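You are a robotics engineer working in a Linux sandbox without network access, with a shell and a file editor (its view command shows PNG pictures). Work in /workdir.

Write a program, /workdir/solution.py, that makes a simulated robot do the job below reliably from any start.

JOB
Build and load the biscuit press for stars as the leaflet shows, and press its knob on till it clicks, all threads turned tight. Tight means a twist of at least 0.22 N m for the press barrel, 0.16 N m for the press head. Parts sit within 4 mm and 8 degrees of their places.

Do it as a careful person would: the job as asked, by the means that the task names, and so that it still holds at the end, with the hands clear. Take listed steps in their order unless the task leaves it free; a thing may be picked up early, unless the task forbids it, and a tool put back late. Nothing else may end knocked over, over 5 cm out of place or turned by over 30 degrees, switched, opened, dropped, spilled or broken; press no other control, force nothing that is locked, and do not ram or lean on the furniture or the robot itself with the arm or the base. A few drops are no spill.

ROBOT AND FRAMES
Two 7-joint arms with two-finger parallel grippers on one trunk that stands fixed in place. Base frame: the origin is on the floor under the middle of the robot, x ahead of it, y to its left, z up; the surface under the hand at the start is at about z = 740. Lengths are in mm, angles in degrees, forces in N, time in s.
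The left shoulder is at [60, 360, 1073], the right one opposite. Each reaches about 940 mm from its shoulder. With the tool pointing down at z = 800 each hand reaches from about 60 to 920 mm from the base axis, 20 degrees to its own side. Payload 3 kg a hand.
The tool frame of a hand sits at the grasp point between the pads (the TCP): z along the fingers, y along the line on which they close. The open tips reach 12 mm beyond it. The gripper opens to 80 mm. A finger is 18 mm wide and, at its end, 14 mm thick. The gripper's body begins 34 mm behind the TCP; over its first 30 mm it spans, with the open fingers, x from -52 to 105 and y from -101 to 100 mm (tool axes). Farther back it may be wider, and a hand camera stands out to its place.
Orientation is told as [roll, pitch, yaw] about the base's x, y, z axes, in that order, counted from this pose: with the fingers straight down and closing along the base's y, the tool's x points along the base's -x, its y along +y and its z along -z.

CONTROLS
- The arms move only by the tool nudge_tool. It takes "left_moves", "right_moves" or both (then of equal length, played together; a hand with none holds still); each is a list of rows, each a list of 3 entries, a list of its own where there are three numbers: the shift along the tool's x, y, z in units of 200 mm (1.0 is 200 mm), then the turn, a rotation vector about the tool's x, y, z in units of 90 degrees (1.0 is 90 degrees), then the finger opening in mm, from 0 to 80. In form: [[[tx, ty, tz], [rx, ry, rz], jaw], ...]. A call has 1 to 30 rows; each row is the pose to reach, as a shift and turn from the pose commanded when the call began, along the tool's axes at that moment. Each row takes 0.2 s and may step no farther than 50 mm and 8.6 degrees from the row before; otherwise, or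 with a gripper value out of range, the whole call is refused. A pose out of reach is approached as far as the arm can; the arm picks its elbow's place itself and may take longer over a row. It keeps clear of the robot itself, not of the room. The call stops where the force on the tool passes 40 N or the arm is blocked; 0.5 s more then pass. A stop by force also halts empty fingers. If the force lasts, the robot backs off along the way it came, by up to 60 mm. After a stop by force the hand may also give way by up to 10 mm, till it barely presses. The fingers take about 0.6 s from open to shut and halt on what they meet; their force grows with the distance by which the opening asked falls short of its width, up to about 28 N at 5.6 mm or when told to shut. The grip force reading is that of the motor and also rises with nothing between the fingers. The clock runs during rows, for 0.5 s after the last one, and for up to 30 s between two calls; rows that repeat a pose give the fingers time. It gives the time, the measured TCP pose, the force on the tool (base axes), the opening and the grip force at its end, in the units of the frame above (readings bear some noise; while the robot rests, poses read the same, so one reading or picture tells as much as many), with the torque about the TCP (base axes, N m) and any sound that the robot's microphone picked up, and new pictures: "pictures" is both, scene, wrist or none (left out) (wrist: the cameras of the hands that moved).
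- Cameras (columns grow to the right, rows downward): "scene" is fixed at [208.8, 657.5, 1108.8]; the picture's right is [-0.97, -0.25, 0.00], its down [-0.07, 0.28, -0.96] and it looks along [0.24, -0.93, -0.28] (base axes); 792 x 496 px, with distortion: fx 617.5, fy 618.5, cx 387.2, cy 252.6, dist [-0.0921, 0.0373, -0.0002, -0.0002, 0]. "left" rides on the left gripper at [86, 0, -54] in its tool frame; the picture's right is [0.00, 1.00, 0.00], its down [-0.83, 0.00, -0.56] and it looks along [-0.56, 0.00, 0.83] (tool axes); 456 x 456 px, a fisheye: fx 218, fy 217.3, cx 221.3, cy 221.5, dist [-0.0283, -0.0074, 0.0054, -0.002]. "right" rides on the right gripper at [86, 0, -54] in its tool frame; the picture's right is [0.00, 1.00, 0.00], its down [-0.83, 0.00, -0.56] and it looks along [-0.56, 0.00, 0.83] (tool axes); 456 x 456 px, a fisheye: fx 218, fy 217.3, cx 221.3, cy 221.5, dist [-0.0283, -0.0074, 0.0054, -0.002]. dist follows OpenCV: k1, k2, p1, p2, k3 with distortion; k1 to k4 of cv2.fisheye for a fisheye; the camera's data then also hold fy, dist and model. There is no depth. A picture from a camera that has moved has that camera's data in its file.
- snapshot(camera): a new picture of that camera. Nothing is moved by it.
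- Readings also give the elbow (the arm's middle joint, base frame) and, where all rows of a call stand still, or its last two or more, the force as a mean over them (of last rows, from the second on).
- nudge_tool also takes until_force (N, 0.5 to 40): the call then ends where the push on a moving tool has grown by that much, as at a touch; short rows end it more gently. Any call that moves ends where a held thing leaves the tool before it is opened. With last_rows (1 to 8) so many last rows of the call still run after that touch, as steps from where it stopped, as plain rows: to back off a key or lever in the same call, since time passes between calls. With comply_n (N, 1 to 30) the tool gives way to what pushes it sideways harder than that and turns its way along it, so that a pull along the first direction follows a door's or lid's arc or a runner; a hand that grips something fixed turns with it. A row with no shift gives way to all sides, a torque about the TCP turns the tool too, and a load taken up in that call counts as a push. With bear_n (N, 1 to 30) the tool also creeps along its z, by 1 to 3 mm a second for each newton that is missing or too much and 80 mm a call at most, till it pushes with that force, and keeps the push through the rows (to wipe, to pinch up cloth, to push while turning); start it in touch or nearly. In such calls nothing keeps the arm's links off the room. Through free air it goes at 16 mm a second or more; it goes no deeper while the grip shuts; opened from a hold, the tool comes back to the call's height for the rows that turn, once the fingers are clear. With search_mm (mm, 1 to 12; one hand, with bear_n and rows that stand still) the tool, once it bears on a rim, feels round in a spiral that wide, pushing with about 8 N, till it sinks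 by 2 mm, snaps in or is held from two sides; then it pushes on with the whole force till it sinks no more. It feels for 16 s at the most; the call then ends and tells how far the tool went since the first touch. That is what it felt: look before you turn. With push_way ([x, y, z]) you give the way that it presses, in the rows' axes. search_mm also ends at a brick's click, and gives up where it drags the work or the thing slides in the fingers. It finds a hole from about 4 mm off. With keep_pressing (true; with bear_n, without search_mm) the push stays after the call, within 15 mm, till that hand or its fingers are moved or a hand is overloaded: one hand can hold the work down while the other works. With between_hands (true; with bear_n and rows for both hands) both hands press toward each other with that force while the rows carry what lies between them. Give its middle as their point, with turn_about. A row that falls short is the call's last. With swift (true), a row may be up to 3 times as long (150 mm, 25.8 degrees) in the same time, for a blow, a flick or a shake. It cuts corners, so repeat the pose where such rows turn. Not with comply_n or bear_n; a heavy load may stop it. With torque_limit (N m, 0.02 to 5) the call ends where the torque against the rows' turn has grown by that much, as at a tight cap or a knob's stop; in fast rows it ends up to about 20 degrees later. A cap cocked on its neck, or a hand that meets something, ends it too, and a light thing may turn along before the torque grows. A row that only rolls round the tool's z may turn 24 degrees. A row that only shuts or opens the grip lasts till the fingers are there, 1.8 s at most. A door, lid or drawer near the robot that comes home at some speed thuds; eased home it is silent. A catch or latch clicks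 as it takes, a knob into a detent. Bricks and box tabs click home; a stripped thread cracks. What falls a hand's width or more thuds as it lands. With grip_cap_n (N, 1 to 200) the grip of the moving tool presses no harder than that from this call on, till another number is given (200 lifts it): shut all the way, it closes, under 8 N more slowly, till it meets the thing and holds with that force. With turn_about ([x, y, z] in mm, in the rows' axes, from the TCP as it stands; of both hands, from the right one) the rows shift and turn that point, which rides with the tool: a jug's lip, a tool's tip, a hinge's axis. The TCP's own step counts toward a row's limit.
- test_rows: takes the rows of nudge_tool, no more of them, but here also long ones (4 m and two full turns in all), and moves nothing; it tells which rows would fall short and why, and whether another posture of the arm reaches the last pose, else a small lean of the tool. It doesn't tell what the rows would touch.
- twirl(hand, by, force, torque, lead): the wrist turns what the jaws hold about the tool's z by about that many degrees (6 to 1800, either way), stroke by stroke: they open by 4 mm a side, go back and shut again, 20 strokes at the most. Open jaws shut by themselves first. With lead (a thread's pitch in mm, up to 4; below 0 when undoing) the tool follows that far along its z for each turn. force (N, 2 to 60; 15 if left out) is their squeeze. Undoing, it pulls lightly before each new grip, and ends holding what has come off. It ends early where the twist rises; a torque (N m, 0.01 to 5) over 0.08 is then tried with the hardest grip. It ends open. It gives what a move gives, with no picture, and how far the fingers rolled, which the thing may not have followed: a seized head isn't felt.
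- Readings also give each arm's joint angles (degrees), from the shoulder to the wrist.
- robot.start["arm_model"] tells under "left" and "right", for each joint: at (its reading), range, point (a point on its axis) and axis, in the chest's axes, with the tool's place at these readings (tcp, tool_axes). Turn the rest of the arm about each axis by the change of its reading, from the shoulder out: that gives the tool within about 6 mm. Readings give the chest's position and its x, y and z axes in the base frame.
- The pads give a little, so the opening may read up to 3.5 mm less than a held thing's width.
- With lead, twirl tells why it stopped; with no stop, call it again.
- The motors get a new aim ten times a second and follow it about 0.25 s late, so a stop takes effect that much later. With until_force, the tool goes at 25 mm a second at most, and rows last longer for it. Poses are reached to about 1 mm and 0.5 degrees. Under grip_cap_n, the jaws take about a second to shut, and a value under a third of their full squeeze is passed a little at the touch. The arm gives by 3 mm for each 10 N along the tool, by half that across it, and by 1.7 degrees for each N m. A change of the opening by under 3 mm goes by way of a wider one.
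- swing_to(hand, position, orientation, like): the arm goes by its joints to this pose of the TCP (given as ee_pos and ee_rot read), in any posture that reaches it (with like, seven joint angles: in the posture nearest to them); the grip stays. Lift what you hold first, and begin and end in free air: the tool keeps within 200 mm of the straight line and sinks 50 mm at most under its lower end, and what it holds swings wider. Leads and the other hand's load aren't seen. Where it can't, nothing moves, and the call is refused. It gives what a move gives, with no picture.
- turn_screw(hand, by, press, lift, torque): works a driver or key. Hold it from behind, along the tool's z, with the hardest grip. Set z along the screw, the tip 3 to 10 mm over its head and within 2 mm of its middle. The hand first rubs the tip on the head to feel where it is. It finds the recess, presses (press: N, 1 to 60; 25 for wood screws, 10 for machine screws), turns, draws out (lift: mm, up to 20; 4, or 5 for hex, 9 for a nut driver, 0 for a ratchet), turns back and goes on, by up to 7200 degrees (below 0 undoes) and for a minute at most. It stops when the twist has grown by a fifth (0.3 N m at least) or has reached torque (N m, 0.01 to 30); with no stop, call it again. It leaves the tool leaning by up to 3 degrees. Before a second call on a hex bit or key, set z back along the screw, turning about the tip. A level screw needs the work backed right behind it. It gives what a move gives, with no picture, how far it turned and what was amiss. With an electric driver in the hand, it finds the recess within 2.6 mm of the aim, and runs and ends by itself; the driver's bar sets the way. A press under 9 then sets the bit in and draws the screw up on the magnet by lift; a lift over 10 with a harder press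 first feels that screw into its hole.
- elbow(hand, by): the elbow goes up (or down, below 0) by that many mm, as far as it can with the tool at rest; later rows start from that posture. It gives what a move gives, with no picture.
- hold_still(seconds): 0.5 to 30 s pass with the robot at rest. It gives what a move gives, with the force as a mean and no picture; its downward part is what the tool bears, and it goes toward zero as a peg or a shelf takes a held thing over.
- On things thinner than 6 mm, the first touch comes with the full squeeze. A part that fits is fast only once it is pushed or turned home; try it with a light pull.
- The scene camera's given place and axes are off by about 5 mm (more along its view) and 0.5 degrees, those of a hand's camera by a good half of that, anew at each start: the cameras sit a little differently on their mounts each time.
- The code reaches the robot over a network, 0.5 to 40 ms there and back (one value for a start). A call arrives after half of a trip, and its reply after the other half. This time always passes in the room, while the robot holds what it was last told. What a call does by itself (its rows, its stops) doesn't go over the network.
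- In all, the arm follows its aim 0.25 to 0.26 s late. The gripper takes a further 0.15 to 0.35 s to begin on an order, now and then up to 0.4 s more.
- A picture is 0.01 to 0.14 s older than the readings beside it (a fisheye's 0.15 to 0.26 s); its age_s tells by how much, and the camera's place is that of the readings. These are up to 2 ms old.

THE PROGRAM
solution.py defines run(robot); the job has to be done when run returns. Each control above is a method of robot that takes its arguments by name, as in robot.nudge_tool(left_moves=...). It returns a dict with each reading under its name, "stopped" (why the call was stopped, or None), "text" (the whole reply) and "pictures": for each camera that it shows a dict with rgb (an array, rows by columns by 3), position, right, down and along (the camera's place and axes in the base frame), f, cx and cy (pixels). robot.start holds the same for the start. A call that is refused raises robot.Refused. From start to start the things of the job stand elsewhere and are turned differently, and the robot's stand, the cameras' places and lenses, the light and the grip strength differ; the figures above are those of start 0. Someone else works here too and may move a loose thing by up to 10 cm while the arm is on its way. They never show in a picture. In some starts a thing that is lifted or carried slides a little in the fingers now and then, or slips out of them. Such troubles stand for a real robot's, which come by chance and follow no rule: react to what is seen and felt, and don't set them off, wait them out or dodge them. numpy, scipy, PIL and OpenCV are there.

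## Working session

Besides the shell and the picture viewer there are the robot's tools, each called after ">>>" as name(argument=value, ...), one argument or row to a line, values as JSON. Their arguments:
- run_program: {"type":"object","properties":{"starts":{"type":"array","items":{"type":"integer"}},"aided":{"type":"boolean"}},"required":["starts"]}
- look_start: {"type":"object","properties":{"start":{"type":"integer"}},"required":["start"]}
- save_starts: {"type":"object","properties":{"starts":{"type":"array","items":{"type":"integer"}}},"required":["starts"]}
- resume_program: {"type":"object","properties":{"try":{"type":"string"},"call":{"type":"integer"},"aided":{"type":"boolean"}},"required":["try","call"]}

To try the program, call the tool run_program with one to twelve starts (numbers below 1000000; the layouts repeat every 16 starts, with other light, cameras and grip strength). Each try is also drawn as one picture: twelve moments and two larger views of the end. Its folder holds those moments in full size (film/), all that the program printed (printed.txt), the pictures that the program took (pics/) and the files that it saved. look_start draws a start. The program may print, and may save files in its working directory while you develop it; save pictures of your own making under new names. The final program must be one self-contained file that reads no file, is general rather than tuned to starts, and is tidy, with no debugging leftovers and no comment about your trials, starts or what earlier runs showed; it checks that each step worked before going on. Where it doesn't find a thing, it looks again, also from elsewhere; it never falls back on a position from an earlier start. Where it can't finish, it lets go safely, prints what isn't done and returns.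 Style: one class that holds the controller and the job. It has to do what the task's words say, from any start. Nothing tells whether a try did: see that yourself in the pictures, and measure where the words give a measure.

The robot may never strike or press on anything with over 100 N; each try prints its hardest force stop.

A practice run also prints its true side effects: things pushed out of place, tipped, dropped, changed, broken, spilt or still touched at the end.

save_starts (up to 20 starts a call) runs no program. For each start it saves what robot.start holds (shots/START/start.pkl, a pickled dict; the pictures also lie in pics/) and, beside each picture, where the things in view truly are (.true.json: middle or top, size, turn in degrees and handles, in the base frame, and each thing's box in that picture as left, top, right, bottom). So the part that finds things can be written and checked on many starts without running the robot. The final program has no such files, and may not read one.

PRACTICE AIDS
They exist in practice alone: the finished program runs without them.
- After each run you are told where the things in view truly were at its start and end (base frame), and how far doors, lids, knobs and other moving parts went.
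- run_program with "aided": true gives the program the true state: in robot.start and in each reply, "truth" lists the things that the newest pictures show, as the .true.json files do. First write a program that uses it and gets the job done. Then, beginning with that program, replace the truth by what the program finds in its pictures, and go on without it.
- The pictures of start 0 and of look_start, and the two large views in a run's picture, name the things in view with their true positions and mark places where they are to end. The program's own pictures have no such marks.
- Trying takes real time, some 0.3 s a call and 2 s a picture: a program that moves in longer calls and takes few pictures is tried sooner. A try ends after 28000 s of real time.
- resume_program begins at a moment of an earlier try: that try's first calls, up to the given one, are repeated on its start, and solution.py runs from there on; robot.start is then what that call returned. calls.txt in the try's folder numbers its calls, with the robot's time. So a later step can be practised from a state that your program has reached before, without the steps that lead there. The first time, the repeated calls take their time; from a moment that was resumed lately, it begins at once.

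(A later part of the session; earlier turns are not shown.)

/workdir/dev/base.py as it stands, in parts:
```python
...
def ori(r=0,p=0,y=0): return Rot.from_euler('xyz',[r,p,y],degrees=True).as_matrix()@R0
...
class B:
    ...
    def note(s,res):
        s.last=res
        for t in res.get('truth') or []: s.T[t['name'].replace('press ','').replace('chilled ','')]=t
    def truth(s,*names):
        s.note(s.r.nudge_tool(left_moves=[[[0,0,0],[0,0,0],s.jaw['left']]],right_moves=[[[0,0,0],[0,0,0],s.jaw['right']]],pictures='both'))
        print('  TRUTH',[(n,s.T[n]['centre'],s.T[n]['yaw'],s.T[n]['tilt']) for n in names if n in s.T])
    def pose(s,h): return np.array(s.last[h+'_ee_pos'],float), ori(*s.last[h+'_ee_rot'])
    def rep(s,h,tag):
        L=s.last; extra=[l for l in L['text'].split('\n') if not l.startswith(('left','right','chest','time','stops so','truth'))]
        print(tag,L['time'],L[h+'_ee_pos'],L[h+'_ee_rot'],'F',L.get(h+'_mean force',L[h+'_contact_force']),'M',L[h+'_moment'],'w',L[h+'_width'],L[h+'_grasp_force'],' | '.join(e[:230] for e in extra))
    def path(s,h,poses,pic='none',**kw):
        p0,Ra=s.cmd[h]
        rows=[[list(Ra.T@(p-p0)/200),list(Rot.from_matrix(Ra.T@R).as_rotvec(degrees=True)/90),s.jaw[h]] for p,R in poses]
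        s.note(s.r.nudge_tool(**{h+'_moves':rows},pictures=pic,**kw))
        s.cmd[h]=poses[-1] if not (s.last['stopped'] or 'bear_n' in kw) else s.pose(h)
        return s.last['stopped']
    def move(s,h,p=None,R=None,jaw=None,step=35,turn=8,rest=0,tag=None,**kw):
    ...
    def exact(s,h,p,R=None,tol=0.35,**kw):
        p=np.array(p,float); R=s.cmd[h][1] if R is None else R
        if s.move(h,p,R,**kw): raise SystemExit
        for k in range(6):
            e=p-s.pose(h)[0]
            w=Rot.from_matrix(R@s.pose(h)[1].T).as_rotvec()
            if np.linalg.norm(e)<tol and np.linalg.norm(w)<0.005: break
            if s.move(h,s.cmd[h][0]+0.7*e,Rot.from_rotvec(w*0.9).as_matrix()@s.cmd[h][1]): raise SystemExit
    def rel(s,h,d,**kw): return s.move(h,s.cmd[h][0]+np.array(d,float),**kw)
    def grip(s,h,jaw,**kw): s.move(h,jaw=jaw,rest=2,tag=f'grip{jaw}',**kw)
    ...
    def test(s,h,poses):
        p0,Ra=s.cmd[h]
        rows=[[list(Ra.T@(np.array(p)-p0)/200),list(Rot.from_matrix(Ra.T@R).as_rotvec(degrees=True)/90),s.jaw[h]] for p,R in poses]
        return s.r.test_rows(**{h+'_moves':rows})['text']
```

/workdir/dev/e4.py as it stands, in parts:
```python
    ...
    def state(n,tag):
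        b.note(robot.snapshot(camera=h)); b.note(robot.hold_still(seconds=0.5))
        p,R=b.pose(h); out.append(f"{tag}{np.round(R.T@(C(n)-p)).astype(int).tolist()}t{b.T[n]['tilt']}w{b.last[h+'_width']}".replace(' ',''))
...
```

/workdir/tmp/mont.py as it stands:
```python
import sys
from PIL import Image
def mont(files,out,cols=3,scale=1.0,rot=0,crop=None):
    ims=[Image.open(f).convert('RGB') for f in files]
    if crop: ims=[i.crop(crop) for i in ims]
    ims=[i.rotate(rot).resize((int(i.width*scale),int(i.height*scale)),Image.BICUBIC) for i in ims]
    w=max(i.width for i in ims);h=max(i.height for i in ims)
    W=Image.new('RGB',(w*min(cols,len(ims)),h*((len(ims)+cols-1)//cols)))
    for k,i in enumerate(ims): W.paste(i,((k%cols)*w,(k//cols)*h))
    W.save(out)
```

>>> resume_program(
  try="runs/009_start0",
  call=191,
  aided=true,
)

```text
start 0: the program ran to its end; ended at 286 s after 16 calls; force stops 1, the hardest at 47 N; side effects: press board a is still touched; picture: runs/011_start0/film.png
truly, at the start (base frame, mm): nose ring middle [560.0, -15.0, 752.0], turned -135.0 degrees; star disc middle [389.0, 113.0, 761.0], turned 89.0 degrees; chilled green dough middle [353.0, -66.0, 760.0], turned -157.0 degrees; chilled pink dough middle [566.0, -98.0, 760.0], turned 84.0 degrees; press piston middle [427.0, -403.0, 798.0], turned -54.0 degrees; press barrel middle [628.0, -392.0, 795.0], turned -143.0 degrees; press head middle [441.0, -196.0, 753.0], turned -172.0 degrees; press knob middle [601.0, -174.0, 755.0], turned -96.0 degrees; parts board middle [480.0, -335.0, 745.0], turned -90.0 degrees; bar disc middle [569.0, 111.0, 761.0], turned 89.0 degrees; cross disc middle [479.0, 112.0, 761.0], turned 89.0 degrees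; press leaflet middle [775.0, -92.0, 873.0], turned -91.0 degrees; disc board middle [480.0, 154.0, 749.0], turned -91.0 degrees
truly, at the end (base frame, mm): nose ring middle [566.0, -6.0, 752.0], turned 159.0 degrees; chilled green dough middle [567.0, -7.0, 774.0], turned -155.0 degrees; chilled pink dough middle [568.0, -5.0, 814.0], turned -13.0 degrees; press piston middle [566.0, -6.0, 882.0], turned -52.0 degrees; press barrel middle [566.0, -6.0, 809.0], turned 144.0 degrees; press head middle [441.0, -196.0, 753.0], turned -172.0 degrees; press knob middle [601.0, -174.0, 755.0], turned -96.0 degrees; bar disc middle [574.0, 100.0, 761.0], turned 90.0 degrees; cross disc middle [484.0, 100.0, 761.0], turned 90.0 degrees; disc board middle [483.0, 144.0, 749.0], turned -90.0 degrees; press leaflet middle [775.0, -92.0, 873.0], turned -91.0 degrees; parts board middle [480.0, -335.0, 745.0], turned -90.0 degrees
  TRUTH [('piston', [565.0, -6.0, 922.0], -52.0, 4), ('barrel', [566.0, -6.0, 809.0], 144.0, 0)]
  TRUTH [('piston', [566.0, -6.0, 922.0], -52.0, 1), ('barrel', [566.0, -6.0, 809.0], 144.0, 0)]
down 268.1 [565.2, -5.4, 909.0] [0.0, -4.1, 0.1] F [-0.2, 0.0, 0.9] M [0.04, -0.03, 0.01] w 10.5 27.9 stopped in row 28 (right hand): the force on the tool changed by as much as was asked; the commanded pose now lies on the row's line, as far along as the tool got
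  TRUTH [('piston', [566.0, -5.0, 883.0], -52.0, 1), ('barrel', [566.0, -6.0, 809.0], 144.0, 0)]
grip40 270.4 [565.2, -5.4, 909.0] [0.0, -4.1, 0.1] F [0.14, 0.16, 0.01] M [0.02, 0.02, 0.01] w 39.9 0.1 
  TRUTH [('piston', [566.0, -6.0, 882.0], -52.0, 0), ('barrel', [566.0, -6.0, 809.0], 144.0, 0)]
  TRUTH [('barrel', [566.0, -6.0, 809.0], 144.0, 0), ('head', [441.0, -196.0, 753.0], -172.0, 0)]
STOP 286.1 [572.2, 85.0, 849.7] [4.3, -82.9, -94.2] F [0.6, 0.1, 0.9] M [0.01, 0.03, -0.03] w 80.2 0.0 stopped in row 8 (left hand): the force on the tool passed its limit at 47 N (the readings are from after the stop); the commanded pose is now the measured one
```

```bash
cd /workdir; D=$(ls -d runs/* | tail -1); head -12 $D/printed.txt | cut -c1-230; tail -1 $D/calls.txt; ls $D/pics/*scene.png | tail -3;  python3 -c "
import sys,glob; sys.path.insert(0,'tmp')
from mont import mont
f=sorted(glob.glob('$D/pics/*.png'))
mont([x for x in f if 'scene' in x][-1:]+[x for x in f if 'right' in x][-2:-1]+[x for x in f if 'right' in x][-1:]+[x for x in f if 'left' in x][-1:],'tmp/a.png',cols=2)
"
```

```text
  TRUTH [('piston', [565.0, -6.0, 922.0], -52.0, 4), ('barrel', [566.0, -6.0, 809.0], 144.0, 0)]
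  TRUTH [('piston', [566.0, -6.0, 922.0], -52.0, 1), ('barrel', [566.0, -6.0, 809.0], 144.0, 0)]
down 268.1 [565.2, -5.4, 909.0] [0.0, -4.1, 0.1] F [-0.2, 0.0, 0.9] M [0.04, -0.03, 0.01] w 10.5 27.9 stopped in row 28 (right hand): the force on the tool changed by as much as was asked; the commanded pose now lies on the row's 
  TRUTH [('piston', [566.0, -5.0, 883.0], -52.0, 1), ('barrel', [566.0, -6.0, 809.0], 144.0, 0)]
grip40 270.4 [565.2, -5.4, 909.0] [0.0, -4.1, 0.1] F [0.14, 0.16, 0.01] M [0.02, 0.02, 0.01] w 39.9 0.1 
  TRUTH [('piston', [566.0, -6.0, 882.0], -52.0, 0), ('barrel', [566.0, -6.0, 809.0], 144.0, 0)]
  TRUTH [('barrel', [566.0, -6.0, 809.0], 144.0, 0), ('head', [441.0, -196.0, 753.0], -172.0, 0)]
STOP 286.1 [572.2, 85.0, 849.7] [4.3, -82.9, -94.2] F [0.6, 0.1, 0.9] M [0.01, 0.03, -0.03] w 80.2 0.0 stopped in row 8 (left hand): the force on the tool passed its limit at 47 N (the readings are from after the stop); the comman
207 286.1 s nudge_tool
runs/011_start0/pics/235_scene.png
runs/011_start0/pics/238_scene.png
runs/011_start0/pics/241_scene.png
```

View /workdir/tmp/a.png

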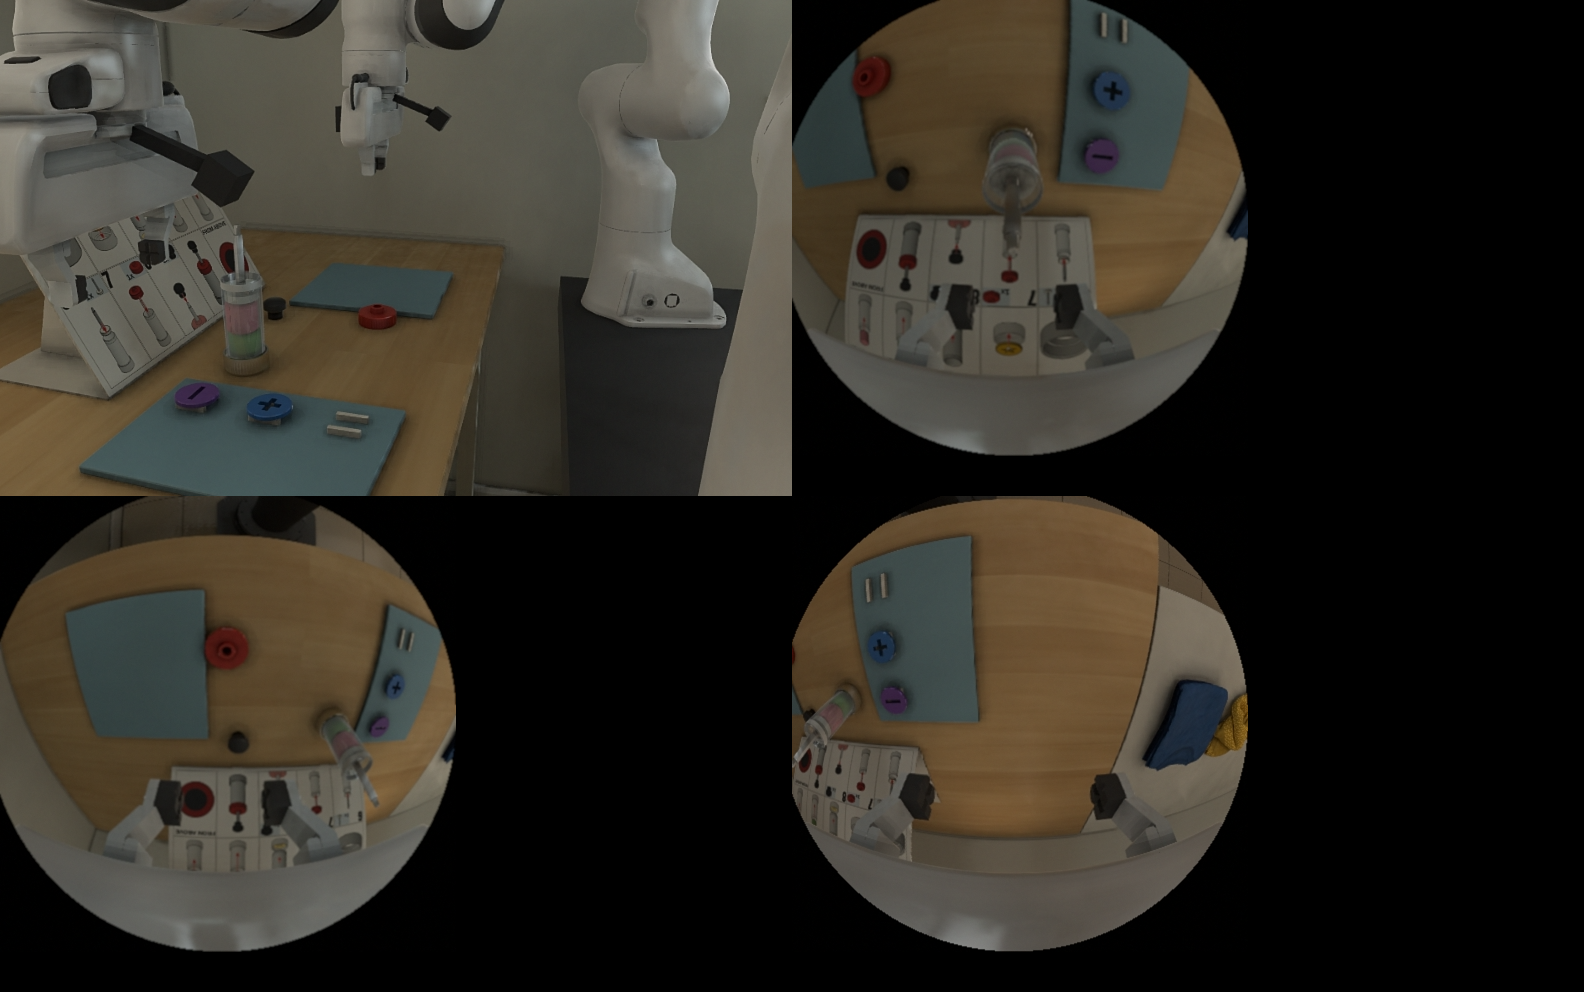

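```bash
cd /workdir; D=runs/011_start0; ls $D/film; python3 -c "
import sys,glob; sys.path.insert(0,'tmp')
from PIL import Image
i=Image.open('$D/film.png'); print(i.size); w,h=i.size
i.crop((0,h-500,w,h)).save('tmp/a.png')
"
```

```text
00_171s.png
01_180s.png
02_204s.png
03_215s.png
04_226s.png
05_240s.png
06_258s.png
07_259s.png
08_262s.png
09_269s.png
10_278s.png
11_286s.png
(1280, 1000)
```

View /workdir/tmp/a.png

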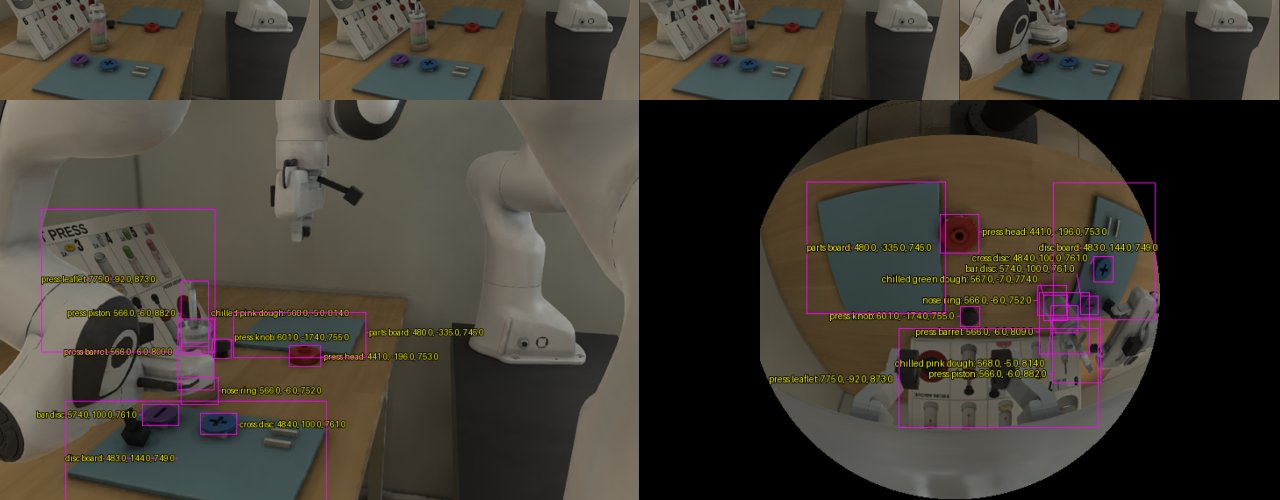

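```bash
cd /workdir; awk '$2>270 && $2<287' runs/011_start0/calls.txt | tr '\n' ';'; cat >> dev/base.py <<'EOF'
def aim(az,phi): return ori(0,phi,az+180)
EOF
cat > dev/e5.py <<'EOF'
import re
def run(robot):
    b=B(robot); 
    for h,m in (('right',1),('left',-1)):
      for P in ([420,0],[500,-100],[500,0],[500,100],[600,0]):
        for phi,z in ((50,860),(88,820)):
          out=[]
          for sg in (1,-1):
            A=[90+sg*10*k for k in range(15)]
            t=b.test(h,[(P+[z+100],aim(m*90,0))]+[(P+[z],aim(m*a,phi)) for a in A])
            g=re.search(r'short: row (\d+)',t)
            out.append('all' if not g else f"{A[int(g.group(1))-3] if int(g.group(1))>2 else None} "+t[t.find('('):].split(':')[1].split(';')[0][:25])
          print(h,P,phi,out)
EOF
cat dev/base.py dev/e5.py > solution.py
```

```text
199 270.4 s nudge_tool;200 271.3 s nudge_tool;201 272.0 s nudge_tool;202 274.7 s nudge_tool;203 276.2 s nudge_tool;204 277.6 s nudge_tool;205 280.6 s nudge_tool;206 284.1 s nudge_tool;207 286.1 s nudge_tool;
```

>>> resume_program(
  try="runs/011_start0",
  call=203,
  aided=true,
)

```text
start 0: the program ran to its end; ended at 276 s after 40 calls; force stops 0; side effects: none; picture: runs/012_start0/film.png
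truly, at the start (base frame, mm): nose ring middle [560.0, -15.0, 752.0], turned -135.0 degrees; star disc middle [389.0, 113.0, 761.0], turned 89.0 degrees; chilled green dough middle [353.0, -66.0, 760.0], turned -157.0 degrees; chilled pink dough middle [566.0, -98.0, 760.0], turned 84.0 degrees; press piston middle [427.0, -403.0, 798.0], turned -54.0 degrees; press barrel middle [628.0, -392.0, 795.0], turned -143.0 degrees; press head middle [441.0, -196.0, 753.0], turned -172.0 degrees; press knob middle [601.0, -174.0, 755.0], turned -96.0 degrees; parts board middle [480.0, -335.0, 745.0], turned -90.0 degrees; bar disc middle [569.0, 111.0, 761.0], turned 89.0 degrees; cross disc middle [479.0, 112.0, 761.0], turned 89.0 degrees; press leaflet middle [775.0, -92.0, 873.0], turned -91.0 degrees; disc board middle [480.0, 154.0, 749.0], turned -91.0 degrees
truly, at the end (base frame, mm): nose ring middle [566.0, -6.0, 752.0], turned 159.0 degrees; chilled green dough middle [567.0, -7.0, 774.0], turned -155.0 degrees; chilled pink dough middle [568.0, -5.0, 814.0], turned -13.0 degrees; press piston middle [566.0, -6.0, 882.0], turned -52.0 degrees; press barrel middle [566.0, -6.0, 809.0], turned 144.0 degrees; press head middle [441.0, -196.0, 753.0], turned -172.0 degrees; press knob middle [601.0, -174.0, 755.0], turned -96.0 degrees; parts board middle [480.0, -335.0, 745.0], turned -90.0 degrees; disc board middle [480.0, 154.0, 749.0], turned -91.0 degrees; cross disc middle [479.0, 112.0, 761.0], turned 89.0 degrees; bar disc middle [569.0, 111.0, 761.0], turned 89.0 degrees; press leaflet middle [775.0, -92.0, 873.0], turned -91.0 degrees; folded blue t-shirt middle [642.0, 671.0, 771.0], turned -89.0 degrees
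right [420, 0] 50 ['all', 'all']
right [420, 0] 88 ['210  the arm is stretched', '10  joint 5 at its end (1 is']
right [500, -100] 50 ['all', 'all']
right [500, -100] 88 ['190  the arm is stretched', 'all']
right [500, 0] 50 ['all', 'all']
right [500, 0] 88 ['170  the arm is stretched', '10  joint 5, 6 at its end (1']
right [500, 100] 50 ['200  the arm is stretched', '10  the arm would meet the o']
right [500, 100] 88 ['160  the arm is stretched', '10  joint 2, 5 at its end (1']
right [600, 0] 50 ['180  the arm is stretched', 'all']
right [600, 0] 88 ['140  the arm is stretched', '10  joint 5, 6 at its end (1']
left [420, 0] 50 ['180  the arm would meet the o', '0  the arm would meet the o']
left [420, 0] 88 ['210  the arm is stretched', '0  joint 2, 5 at its end (1']
left [500, -100] 50 ['None  the arm would meet the o', 'None  the arm would meet the o']
left [500, -100] 88 ['None  the arm would meet the o', 'None  the arm would meet the o']
left [500, 0] 50 ['all', '0  the arm would meet the o']
left [500, 0] 88 ['170  the arm is stretched', '0  joint 2, 5 at its end (1']
left [500, 100] 50 ['all', 'all']
left [500, 100] 88 ['190  the arm is stretched', '0  joint 5, 6 at its end (1']
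left [600, 0] 50 ['180  the arm is stretched', '20  the arm would meet the o']
left [600, 0] 88 ['140  the arm is stretched', '0  joint 2, 5 at its end (1']
```

```bash
cd /workdir; cat > dev/e5.py <<'EOF'
def run(robot):
    b=B(robot); h='right'; C=lambda n:np.array(b.T[n]['centre']); V=ori(); L='left'
    b.truth('barrel','head'); ax=C('barrel')
    b.move(L,[ax[0],250,950],aim(-90,0)); b.move(L,[ax[0],150,900],aim(-90,88),turn=6); b.exact(L,[ax[0],60,815],aim(-90,88),step=15,tol=1)
    b.exact(L,[ax[0],ax[1]+2,815],step=10); b.grip(L,0); print(b.last['left_joint angles'],b.last['left_elbow'])
    d=C('head'); R=aim(90,43)
    b.move(h,[d[0],d[1],900],aim(90,0),jaw=76);b.move(h,[d[0],d[1],850],R); b.exact(h,[d[0],d[1]-3,775],R,tol=1); b.exact(h,[d[0],d[1]-3,756.5],R,step=3); b.grip(h,0)
    b.rel(h,[0,0,220],step=20); b.truth('head'); print(b.pose(h)[0])
    R=aim(120,43); b.exact(h,[ax[0],ax[1],960],R,tol=1); b.truth('head','piston','barrel'); print(b.pose(h)[0])
    e=C('piston')-C('head'); b.exact(h,b.pose(h)[0]+[e[0],e[1],-5],R); b.truth('head','piston','barrel')
    b.rel(h,[0,0,-100],step=1.5,until_force=4,tag='down'); b.truth('head','piston','barrel')
EOF
cat dev/base.py dev/e5.py > solution.py
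```

```text
(no output)
```

>>> resume_program(
  try="runs/011_start0",
  call=203,
  aided=true,
)

```text
start 0: the program ran to its end; ended at 338 s after 44 calls; force stops 0; side effects: press barrel is still touched; press head is still touched; picture: runs/013_start0/film.png
truly, at the start (base frame, mm): nose ring middle [560.0, -15.0, 752.0], turned -135.0 degrees; star disc middle [389.0, 113.0, 761.0], turned 89.0 degrees; chilled green dough middle [353.0, -66.0, 760.0], turned -157.0 degrees; chilled pink dough middle [566.0, -98.0, 760.0], turned 84.0 degrees; press piston middle [427.0, -403.0, 798.0], turned -54.0 degrees; press barrel middle [628.0, -392.0, 795.0], turned -143.0 degrees; press head middle [441.0, -196.0, 753.0], turned -172.0 degrees; press knob middle [601.0, -174.0, 755.0], turned -96.0 degrees; parts board middle [480.0, -335.0, 745.0], turned -90.0 degrees; bar disc middle [569.0, 111.0, 761.0], turned 89.0 degrees; cross disc middle [479.0, 112.0, 761.0], turned 89.0 degrees; press leaflet middle [775.0, -92.0, 873.0], turned -91.0 degrees; disc board middle [480.0, 154.0, 749.0], turned -91.0 degrees
truly, at the end (base frame, mm): nose ring middle [566.0, -5.0, 752.0], turned 159.0 degrees; star disc middle [567.0, -5.0, 751.0], turned 23.0 degrees; chilled green dough middle [567.0, -6.0, 774.0], turned -155.0 degrees; chilled pink dough middle [567.0, -4.0, 814.0], turned -12.0 degrees; press piston middle [567.0, -5.0, 883.0], turned -51.0 degrees; press barrel middle [567.0, -5.0, 809.0], turned 144.0 degrees; press head middle [567.0, -5.0, 871.0], turned -142.0 degrees; press knob middle [601.0, -174.0, 755.0], turned -96.0 degrees; bar disc middle [569.0, 111.0, 761.0], turned 89.0 degrees; cross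 disc middle [479.0, 112.0, 761.0], turned 89.0 degrees; disc board middle [480.0, 154.0, 749.0], turned -91.0 degrees; press leaflet middle [775.0, -92.0, 873.0], turned -91.0 degrees; parts board middle [480.0, -335.0, 745.0], turned -90.0 degrees
  TRUTH [('barrel', [566.0, -6.0, 809.0], 144.0, 0), ('head', [441.0, -196.0, 753.0], -172.0, 0)]
grip0 295.3 [566.0, -4.5, 815.0] [5.0, 87.7, 95.1] F [0.23, 0.07, -0.05] M [0.02, 0.03, -0.01] w 48.6 27.8 
[5.0, 47.4, 14.7, 112.2, 99.9, 72.6, 18.9] [343.1, 313.7, 1228.3]
grip0 311.7 [441.7, -199.0, 756.2] [0.3, 42.8, -89.7] F [-0.04, 0.12, 0.08] M [0.02, -0.02, 0.0] w 56.8 27.9 
  TRUTH [('head', [442.0, -198.0, 974.0], -172.0, 0)]
[ 442.1 -201.   976.9]
  TRUTH [('head', [564.0, -3.0, 957.0], -142.0, 0), ('piston', [566.0, -5.0, 882.0], -51.0, 0), ('barrel', [566.0, -5.0, 809.0], 144.0, 0)]
[565.9  -5.8 959.7]
  TRUTH [('head', [567.0, -4.0, 952.0], -142.0, 0), ('piston', [566.0, -5.0, 882.0], -51.0, 0), ('barrel', [566.0, -5.0, 809.0], 144.0, 0)]
down 337.3 [568.0, -8.3, 873.9] [0.1, 42.9, -59.8] F [0.0, -0.5, -0.4] M [0.01, -0.01, 0.02] w 56.7 27.6 stopped in row 26 (right hand): the force on the tool changed by as much as was asked; the commanded pose now lies on the row's line, as far along as the tool got
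  TRUTH [('head', [567.0, -5.0, 871.0], -142.0, 0), ('piston', [567.0, -5.0, 883.0], -51.0, 0), ('barrel', [567.0, -5.0, 809.0], 144.0, 0)]
```

```bash
cd /workdir; D=$(ls -d runs/* | tail -1); head -4 $D/printed.txt | cut -c1-230; tail -1 $D/calls.txt;  python3 -c "
import sys,glob; sys.path.insert(0,'tmp')
from mont import mont
from PIL import Image
f=sorted(glob.glob('$D/pics/*.png'))
L=[x for x in f if 'scene' in x][-1:]+[x for x in f if 'right' in x][-2:-1]+[x for x in f if 'left' in x][-1:]
W=Image.new('RGB',(792+912,496)); x=0
for n in L:
    i=Image.open(n); W.paste(i,(x,0)); x+=i.width
W.save('tmp/a.png')
"
```

```text
  TRUTH [('barrel', [566.0, -6.0, 809.0], 144.0, 0), ('head', [441.0, -196.0, 753.0], -172.0, 0)]
grip0 295.3 [566.0, -4.5, 815.0] [5.0, 87.7, 95.1] F [0.23, 0.07, -0.05] M [0.02, 0.03, -0.01] w 48.6 27.8 
[5.0, 47.4, 14.7, 112.2, 99.9, 72.6, 18.9] [343.1, 313.7, 1228.3]
grip0 311.7 [441.7, -199.0, 756.2] [0.3, 42.8, -89.7] F [-0.04, 0.12, 0.08] M [0.02, -0.02, 0.0] w 56.8 27.9 
247 338.0 s nudge_tool
```

View /workdir/tmp/a.png

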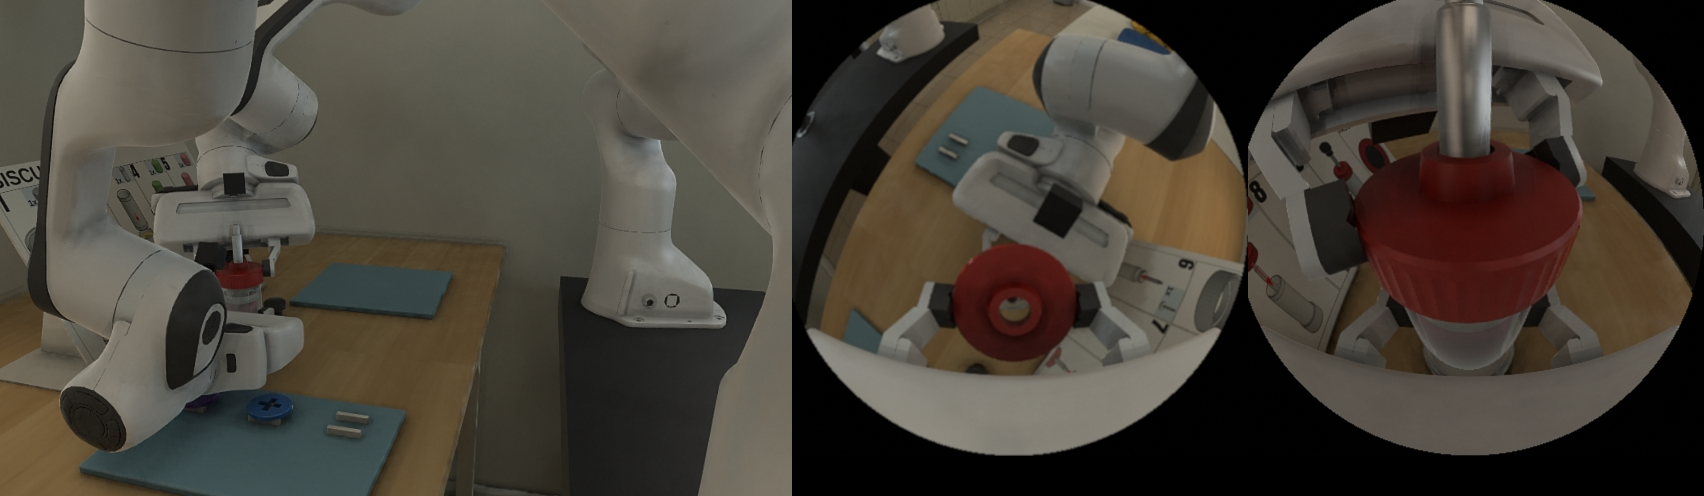

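```bash
cd /workdir; cat > dev/e6.py <<'EOF'
def run(robot):
    b=B(robot); h='right'; C=lambda n:np.array(b.T[n]['centre']); V=ori(); L='left'
    b.truth('head','barrel'); p,R=b.pose(h); ax=np.array([567.,-5,0]); z=p[2]
    def at(az,z): return (ax+[0,0,z]-3*np.array([np.cos(np.radians(az)),np.sin(np.radians(az)),0]),aim(az,43))
    def sweep(a0,a1,z0,z1,step=7,**kw):
        n=int(np.ceil(abs(a1-a0)/step)); 
        st=b.path(h,[at(a0+(a1-a0)*(i+1)/n,z0+(z1-z0)*(i+1)/n) for i in range(n)],**kw); return st
    b.rel(h,[0,0,-2],tag='push')
    a0=120
    for k in range(9):
        st=sweep(a0,30,z-2,z-2.7,torque_limit=0.12,step=5); b.rep(h,'stroke'); print('   L',b.last['left_contact_force'],b.last['left_moment']); b.truth('head','barrel')
        if st: break
        z-=0.8
        b.move(h,jaw=72,rest=2); sweep(30,125,z,z); b.exact(h,*at(125,z),tol=0.7); b.move(h,jaw=0,rest=2); a0=125; z+=(2 if k==0 else 0)
    R=b.pose(h)[1]; az=np.degrees(np.arctan2(R[1,2],R[0,2])); 
    for k in range(14):
        sweep(az,az-2,z-2,z-2,step=1); az-=2; b.note(robot.hold_still(seconds=0.5)); print(round(az),b.last['right_moment'],b.last['left_moment'],[l for l in b.last['text'].split('\n') if 'heard' in l]); 
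        if k%3==2: b.truth('head','barrel')
EOF
cat dev/base.py dev/e6.py > solution.py
```

```text
(no output)
```

>>> resume_program(
  try="runs/013_start0",
  call=247,
  aided=true,
)

```text
start 0: the program ran to its end; ended at 484 s after 108 calls; force stops 0; side effects: press barrel is still touched; press head is still touched; picture: runs/014_start0/film.png
truly, at the start (base frame, mm): nose ring middle [560.0, -15.0, 752.0], turned -135.0 degrees; star disc middle [389.0, 113.0, 761.0], turned 89.0 degrees; chilled green dough middle [353.0, -66.0, 760.0], turned -157.0 degrees; chilled pink dough middle [566.0, -98.0, 760.0], turned 84.0 degrees; press piston middle [427.0, -403.0, 798.0], turned -54.0 degrees; press barrel middle [628.0, -392.0, 795.0], turned -143.0 degrees; press head middle [441.0, -196.0, 753.0], turned -172.0 degrees; press knob middle [601.0, -174.0, 755.0], turned -96.0 degrees; parts board middle [480.0, -335.0, 745.0], turned -90.0 degrees; bar disc middle [569.0, 111.0, 761.0], turned 89.0 degrees; cross disc middle [479.0, 112.0, 761.0], turned 89.0 degrees; press leaflet middle [775.0, -92.0, 873.0], turned -91.0 degrees; disc board middle [480.0, 154.0, 749.0], turned -91.0 degrees
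truly, at the end (base frame, mm): nose ring middle [566.0, -4.0, 752.0], turned 157.0 degrees; star disc middle [566.0, -3.0, 751.0], turned 21.0 degrees; chilled green dough middle [566.0, -5.0, 774.0], turned -157.0 degrees; chilled pink dough middle [567.0, -3.0, 814.0], turned -15.0 degrees; press piston middle [566.0, -4.0, 882.0], turned -54.0 degrees; press barrel middle [566.0, -4.0, 809.0], turned 142.0 degrees; press head middle [566.0, -4.0, 865.0], turned -144.0 degrees; press knob middle [601.0, -174.0, 755.0], turned -96.0 degrees; bar disc middle [569.0, 111.0, 761.0], turned 89.0 degrees; cross disc middle [479.0, 112.0, 761.0], turned 89.0 degrees; disc board middle [480.0, 154.0, 749.0], turned -91.0 degrees; press leaflet middle [775.0, -92.0, 873.0], turned -91.0 degrees; parts board middle [480.0, -335.0, 745.0], turned -90.0 degrees
L [0.8, 1.4, 0.3] [0.21, 0.08, 0.0]
  TRUTH [('head', [567.0, -5.0, 869.0], -61.0, 0), ('barrel', [566.0, -5.0, 809.0], 145.0, 0)]
stroke 392.8 [563.7, -7.0, 872.4] [-0.2, 43.0, -150.5] F [0.1, 0.2, 4.0] M [-0.27, -0.12, 0.08] w 56.9 27.4 
   L [-1.4, -0.8, 2.1] [0.11, 0.0, -0.08]
  TRUTH [('head', [566.0, -5.0, 868.0], -157.0, 0), ('barrel', [566.0, -5.0, 809.0], 145.0, 0)]
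stroke 406.6 [563.5, -6.3, 871.8] [0.0, 43.0, -150.4] F [2.4, -1.8, 0.0] M [0.03, -0.04, -0.03] w 56.5 28.2 
   L [-1.0, 2.1, -0.3] [-0.06, -0.1, 0.01]
  TRUTH [('head', [566.0, -5.0, 867.0], 107.0, 0), ('barrel', [566.0, -5.0, 809.0], 145.0, 0)]
stroke 424.6 [563.7, -7.0, 870.9] [-0.3, 43.0, -150.7] F [1.4, 1.2, 2.4] M [0.07, -0.05, -0.04] w 56.7 27.9 
   L [-1.8, -0.6, 0.7] [0.09, -0.04, 0.04]
  TRUTH [('head', [566.0, -6.0, 866.0], 12.0, 0), ('barrel', [566.0, -5.0, 809.0], 145.0, 0)]
stroke 437.9 [563.2, -6.8, 870.4] [-0.4, 43.2, -150.3] F [-0.7, -1.2, 6.5] M [-0.15, 0.03, -0.03] w 56.9 28.7 
   L [-0.8, 0.5, 0.1] [0.02, -0.02, 0.02]
  TRUTH [('head', [566.0, -5.0, 866.0], -83.0, 0), ('barrel', [566.0, -5.0, 809.0], 145.0, 0)]
stroke 453.7 [565.3, -7.7, 870.2] [0.2, 43.3, -106.3] F [0.1, -0.1, 0.3] M [-0.04, -0.05, -0.11] w 57.1 27.6 stopped in row 12 (right hand): the torque grew by the amount asked; the commanded pose is now the measured one
   L [1.2, 0.9, 1.0] [0.11, 0.01, 0.12]
  TRUTH [('head', [566.0, -5.0, 865.0], -134.0, 0), ('barrel', [566.0, -5.0, 809.0], 145.0, 0)]
71 [0.0, -0.07, 0.24] [-0.04, 0.12, -0.25] []
69 [0.01, -0.07, 0.25] [-0.07, 0.06, -0.31] []
67 [-0.02, 0.01, 0.29] [0.0, 0.01, -0.25] []
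  TRUTH [('head', [566.0, -4.0, 865.0], -140.0, 0), ('barrel', [566.0, -4.0, 809.0], 144.0, 0)]
65 [-0.02, -0.16, 0.3] [0.05, 0.04, -0.27] []
63 [-0.12, -0.15, 0.63] [0.17, -0.08, -0.69] []
61 [-0.09, -0.1, 0.6] [0.18, 0.02, -0.67] []
  TRUTH [('head', [566.0, -5.0, 865.0], -143.0, 0), ('barrel', [566.0, -5.0, 809.0], 143.0, 0)]
59 [0.01, 0.05, 0.78] [-0.01, -0.06, -0.78] []
57 [0.05, 0.06, 0.61] [-0.21, -0.04, -0.61] []
55 [0.1, 0.04, 0.43] [0.09, 0.09, -0.38] []
  TRUTH [('head', [567.0, -4.0, 865.0], -142.0, 0), ('barrel', [566.0, -4.0, 809.0], 144.0, 0)]
53 [0.03, 0.05, 0.14] [-0.26, 0.1, -0.15] []
51 [0.01, -0.04, 0.2] [0.01, 0.14, -0.2] []
49 [0.0, 0.02, 0.11] [-0.12, 0.13, -0.13] []
  TRUTH [('head', [567.0, -4.0, 865.0], -143.0, 0), ('barrel', [567.0, -4.0, 809.0], 144.0, 0)]
47 [0.01, 0.02, 0.63] [0.08, 0.01, -0.63] []
45 [0.07, 0.0, 0.86] [-0.09, -0.05, -0.82] []
```

```bash
cd /workdir; D=$(ls -d runs/* | tail -1); head -24 $D/printed.txt | cut -c1-200; tail -1 $D/calls.txt
```

```text
  TRUTH [('head', [567.0, -5.0, 871.0], -142.0, 0), ('barrel', [566.0, -5.0, 809.0], 144.0, 0)]
push 339.4 [568.2, -8.1, 873.9] [0.1, 42.9, -59.8] F [-2.3, -1.0, 3.8] M [-0.05, 0.03, 0.0] w 57.0 27.5 
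stroke 343.8 [563.2, -6.3, 873.3] [0.1, 43.1, -150.3] F [1.1, -2.0, 4.6] M [-0.06, -0.03, 0.04] w 57.0 27.9 
   L [0.1, 2.6, -1.1] [0.13, 0.0, -0.05]
  TRUTH [('head', [566.0, -5.0, 870.0], 128.0, 0), ('barrel', [566.0, -5.0, 809.0], 144.0, 0)]
stroke 359.8 [563.7, -6.6, 872.5] [0.0, 43.3, -150.2] F [0.8, -1.5, 0.4] M [-0.05, -0.01, -0.01] w 57.3 27.8 
   L [0.2, -0.1, -0.4] [0.07, -0.02, 0.01]
  TRUTH [('head', [566.0, -5.0, 870.0], 33.0, 0), ('barrel', [566.0, -5.0, 809.0], 145.0, 0)]
stroke 376.1 [563.0, -7.1, 874.1] [-0.3, 42.8, -150.3] F [-1.1, -1.2, 3.3] M [-0.38, -0.31, -0.04] w 57.5 28.3 
   L [0.8, 1.4, 0.3] [0.21, 0.08, 0.0]
  TRUTH [('head', [567.0, -5.0, 869.0], -61.0, 0), ('barrel', [566.0, -5.0, 809.0], 145.0, 0)]
stroke 392.8 [563.7, -7.0, 872.4] [-0.2, 43.0, -150.5] F [0.1, 0.2, 4.0] M [-0.27, -0.12, 0.08] w 56.9 27.4 
   L [-1.4, -0.8, 2.1] [0.11, 0.0, -0.08]
  TRUTH [('head', [566.0, -5.0, 868.0], -157.0, 0), ('barrel', [566.0, -5.0, 809.0], 145.0, 0)]
stroke 406.6 [563.5, -6.3, 871.8] [0.0, 43.0, -150.4] F [2.4, -1.8, 0.0] M [0.03, -0.04, -0.03] w 56.5 28.2 
   L [-1.0, 2.1, -0.3] [-0.06, -0.1, 0.01]
  TRUTH [('head', [566.0, -5.0, 867.0], 107.0, 0), ('barrel', [566.0, -5.0, 809.0], 145.0, 0)]
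stroke 424.6 [563.7, -7.0, 870.9] [-0.3, 43.0, -150.7] F [1.4, 1.2, 2.4] M [0.07, -0.05, -0.04] w 56.7 27.9 
   L [-1.8, -0.6, 0.7] [0.09, -0.04, 0.04]
  TRUTH [('head', [566.0, -6.0, 866.0], 12.0, 0), ('barrel', [566.0, -5.0, 809.0], 145.0, 0)]
stroke 437.9 [563.2, -6.8, 870.4] [-0.4, 43.2, -150.3] F [-0.7, -1.2, 6.5] M [-0.15, 0.03, -0.03] w 56.9 28.7 
   L [-0.8, 0.5, 0.1] [0.02, -0.02, 0.02]
  TRUTH [('head', [566.0, -5.0, 866.0], -83.0, 0), ('barrel', [566.0, -5.0, 809.0], 145.0, 0)]
stroke 453.7 [565.3, -7.7, 870.2] [0.2, 43.3, -106.3] F [0.1, -0.1, 0.3] M [-0.04, -0.05, -0.11] w 57.1 27.6 stopped in row 12 (right hand): the torque grew by the amount asked; the commanded pose is 
355 484.3 s hold_still
```

```bash
cd /workdir; cat > dev/e7.py <<'EOF'
def run(robot):
    b=B(robot); h='right'; C=lambda n:np.array(b.T[n]['centre']); V=ori(); L='left'
    b.move(h,jaw=76,rest=2); p,R=b.pose(h); b.rel(h,-R[:,2]*30+[-25,-25,0],step=10); b.rel(h,[0,-60,100]); b.move(h,[560,-170,980],aim(90,0)); b.exact(h,[560,-170,980],V,tol=2)
    b.truth('knob','head','piston'); d=C('knob'); ax=C('piston')
    b.move(h,[d[0],d[1],850],jaw=56); b.exact(h,[d[0],d[1],765],V,step=15); b.grip(h,0); b.rel(h,[0,0,230],step=25)
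    b.move(h,[ax[0],ax[1],990]); b.exact(h,[ax[0],ax[1],961],V); b.truth('knob','piston')
    b.rel(h,[0,0,-25],step=0.7,until_force=3,tag='down'); b.truth('knob','piston')
    for k in range(12):
        b.rel(h,[0,0,-1.5],step=0.75,rest=2,tag='push')
        if 'click' in b.last['text']: break
    b.truth('knob','piston','head')
    b.rel(h,[0,0,25],step=2,until_force=5,tag='pull'); b.truth('knob','piston')
EOF
cat dev/base.py dev/e7.py > solution.py
```

```text
(no output)
```

>>> resume_program(
  try="runs/014_start0",
  call=355,
  aided=true,
)

```text
start 0: the program ran to its end; ended at 544 s after 46 calls; force stops 0; side effects: press barrel is still touched; press knob is still touched; picture: runs/015_start0/film.png
truly, at the start (base frame, mm): nose ring middle [560.0, -15.0, 752.0], turned -135.0 degrees; star disc middle [389.0, 113.0, 761.0], turned 89.0 degrees; chilled green dough middle [353.0, -66.0, 760.0], turned -157.0 degrees; chilled pink dough middle [566.0, -98.0, 760.0], turned 84.0 degrees; press piston middle [427.0, -403.0, 798.0], turned -54.0 degrees; press barrel middle [628.0, -392.0, 795.0], turned -143.0 degrees; press head middle [441.0, -196.0, 753.0], turned -172.0 degrees; press knob middle [601.0, -174.0, 755.0], turned -96.0 degrees; parts board middle [480.0, -335.0, 745.0], turned -90.0 degrees; bar disc middle [569.0, 111.0, 761.0], turned 89.0 degrees; cross disc middle [479.0, 112.0, 761.0], turned 89.0 degrees; press leaflet middle [775.0, -92.0, 873.0], turned -91.0 degrees; disc board middle [480.0, 154.0, 749.0], turned -91.0 degrees
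truly, at the end (base frame, mm): nose ring middle [566.0, -5.0, 752.0], turned 158.0 degrees; star disc middle [566.0, -4.0, 751.0], turned 22.0 degrees; chilled green dough middle [566.0, -6.0, 774.0], turned -156.0 degrees; chilled pink dough middle [566.0, -4.0, 814.0], turned -14.0 degrees; press piston middle [565.0, -4.0, 891.0], turned -54.0 degrees; press barrel middle [566.0, -5.0, 809.0], turned 144.0 degrees; press head middle [566.0, -5.0, 865.0], turned -143.0 degrees; press knob middle [566.0, -3.0, 942.0], turned -99.0 degrees; bar disc middle [569.0, 111.0, 761.0], turned 89.0 degrees; cross disc middle [479.0, 112.0, 761.0], turned 89.0 degrees; disc board middle [480.0, 154.0, 749.0], turned -91.0 degrees; press leaflet middle [775.0, -92.0, 873.0], turned -91.0 degrees; parts board middle [480.0, -335.0, 745.0], turned -90.0 degrees
  TRUTH [('knob', [601.0, -174.0, 755.0], -96.0, 0), ('head', [566.0, -5.0, 865.0], -143.0, 0), ('piston', [566.0, -4.0, 882.0], -52.0, 0)]
grip0 507.5 [601.1, -173.9, 765.1] [-0.3, -0.2, 0.0] F [-0.05, -0.26, 0.32] M [0.04, 0.03, -0.01] w 34.9 28.3 
  TRUTH [('knob', [565.0, -3.0, 950.0], -96.0, 1), ('piston', [567.0, -4.0, 882.0], -52.0, 0)]
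down 523.1 [567.5, -3.7, 944.3] [-0.1, 0.4, -0.2] F [0.0, -1.6, -0.4] M [-0.1, 0.03, -0.02] w 34.9 28.1 heard: snap | stopped in row 27 (right hand): the force on the tool changed by as much as was asked; the commanded pose now lies on the row's line, as far along as the tool got
  TRUTH [('knob', [567.0, -4.0, 934.0], -96.0, 1), ('piston', [567.0, -4.0, 883.0], -52.0, 1)]
push 525.1 [567.4, -3.8, 944.2] [0.0, 0.3, -0.1] F [0.0, -1.43, 2.13] M [-0.08, -0.01, -0.01] w 34.9 27.4 
push 526.5 [567.4, -3.4, 944.0] [-0.2, 0.3, -0.2] F [-0.63, -2.22, 4.17] M [-0.16, 0.01, 0.01] w 34.9 28.0 
push 527.8 [567.5, -3.6, 944.0] [-0.1, 0.3, -0.1] F [-0.77, -1.7, 6.15] M [-0.18, 0.05, 0.0] w 34.8 27.2 
push 529.1 [567.1, -3.7, 943.9] [0.0, 0.1, -0.2] F [-0.3, -1.51, 9.34] M [-0.15, -0.02, 0.01] w 34.8 27.8 
push 530.4 [567.8, -3.4, 943.8] [0.0, 0.2, -0.1] F [-2.02, -2.31, 11.91] M [-0.14, 0.06, 0.06] w 34.8 27.9 
push 531.7 [567.3, -3.6, 943.8] [0.2, 0.0, -0.2] F [-0.72, -2.39, 13.33] M [-0.25, 0.06, 0.0] w 34.8 27.9 
push 533.0 [567.4, -2.9, 943.3] [0.3, 0.0, -0.3] F [-1.56, -3.29, 17.04] M [-0.26, 0.04, 0.0] w 34.8 28.1 
push 534.3 [567.6, -2.9, 943.2] [0.4, 0.0, -0.2] F [-2.22, -2.85, 18.83] M [-0.21, 0.05, -0.02] w 34.8 27.5 
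push 535.6 [568.4, -2.3, 943.1] [0.5, -0.1, -0.2] F [-3.17, -3.58, 22.49] M [-0.15, 0.09, 0.05] w 34.9 27.8 
push 536.9 [568.3, -2.3, 943.0] [0.6, -0.2, -0.2] F [-2.64, -3.22, 23.85] M [-0.12, 0.09, 0.02] w 34.9 28.4 
push 538.2 [568.4, -2.1, 942.9] [0.6, -0.3, -0.3] F [-2.44, -3.74, 25.61] M [-0.15, 0.04, -0.03] w 34.9 28.5 
push 539.5 [568.2, -2.6, 941.6] [0.7, -0.4, -0.2] F [-1.66, -2.26, 27.16] M [-0.12, 0.03, 0.02] w 34.7 27.8 
  TRUTH [('knob', [568.0, -3.0, 933.0], -98.0, 1), ('piston', [567.0, -3.0, 882.0], -54.0, 1), ('head', [566.0, -4.0, 865.0], -143.0, 0)]
pull 543.4 [566.3, -3.4, 950.9] [0.4, 0.1, -0.2] F [0.0, 0.2, 0.0] M [0.01, -0.04, 0.0] w 34.7 27.6 
  TRUTH [('knob', [566.0, -3.0, 942.0], -99.0, 1), ('piston', [565.0, -4.0, 891.0], -54.0, 1)]
```

```bash
cd /workdir
cat > dev/c1.py <<'EOF'
import pickle
def run(robot):
    b=B(robot); C=lambda n:np.array(b.T[n]['centre']); D=[]
    M={'left':-1,'right':1}; state={h:[180.*M[h],0.] for h in M}
    def go(h,p,az=180,phi=0,tag=None):
        az*=M[h]; p=np.array(p,float); p0=b.cmd[h][0]; a0,f0=state[h]
        n=max(1,int(np.ceil(max(np.linalg.norm(p-p0)/40,(abs(az-a0)+abs(phi-f0))/8))))
        P=[(p0+(p-p0)*t,aim(a0+(az-a0)*t,f0+(phi-f0)*t)) for t in np.arange(1,n+1)/n]+[(p,aim(az,phi))]*(2 if tag else 0)
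        for k in range(0,len(P),20):
            if b.path(h,P[k:k+20],pic='wrist' if tag and k+20>=len(P) else 'none'): b.rep(h,'STOP')
        state[h]=[az,phi]
        if tag: D.append(dict(tag=tag,hand=h,pic=b.last['pictures'][h],pos=b.last[h+'_ee_pos'],rot=b.last[h+'_ee_rot'],width=b.last[h+'_width'],truth=b.last.get('truth')))
    park=lambda h:go(h,[380,-480*M[h],1040])
    park('left'); park('right')
    for h in M:
        for x,y in ((430,420),(650,420),(650,140),(430,140)): go(h,[x,-y*M[h],1000],tag='survey')
        park(h)
    for h in M:
        d=C('star disc'); rad=M[h]*np.degrees(np.arctan2(d[1]+360*M[h],d[0]-60))
        go(h,[d[0],d[1],1000])
        for az,phi,t in ((180,0,(0,0,140)),(130,25,(20,50,160)),(70,0,(40,-50,140)),(20,20,(0,0,160)),(90,-20,(50,0,170)),(150,0,(0,-70,220))):
            go(h,d-aim((az+rad)*M[h],phi)@np.array(t,float),az+rad,phi,tag='cal')
        go(h,[d[0],d[1],1000])
        for n in ('nose ring','star disc','barrel','green dough','pink dough','piston','head','knob'):
            if n not in b.T: print('missing',n); continue
            d=C(n)
            if (d[1]>0)!=(h=='left'): continue
            z=max([b.T[n]['foot_top_z'][1]+50]+[t['foot_top_z'][1]+30 for m,t in b.T.items() if m in('barrel','piston') and np.hypot(*(np.array(t['centre'])-d)[:2])<220])
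            go(h,[d[0],d[1]-45,920]); go(h,[d[0],d[1]-45,z],tag=n); go(h,[d[0],d[1]+45,z],tag=n); go(h,[d[0],d[1]+45,920])
        park(h)
    pickle.dump(D,open('data.pkl','wb'))
EOF
cat dev/base.py dev/c1.py > solution.py
```

```text
(no output)
```

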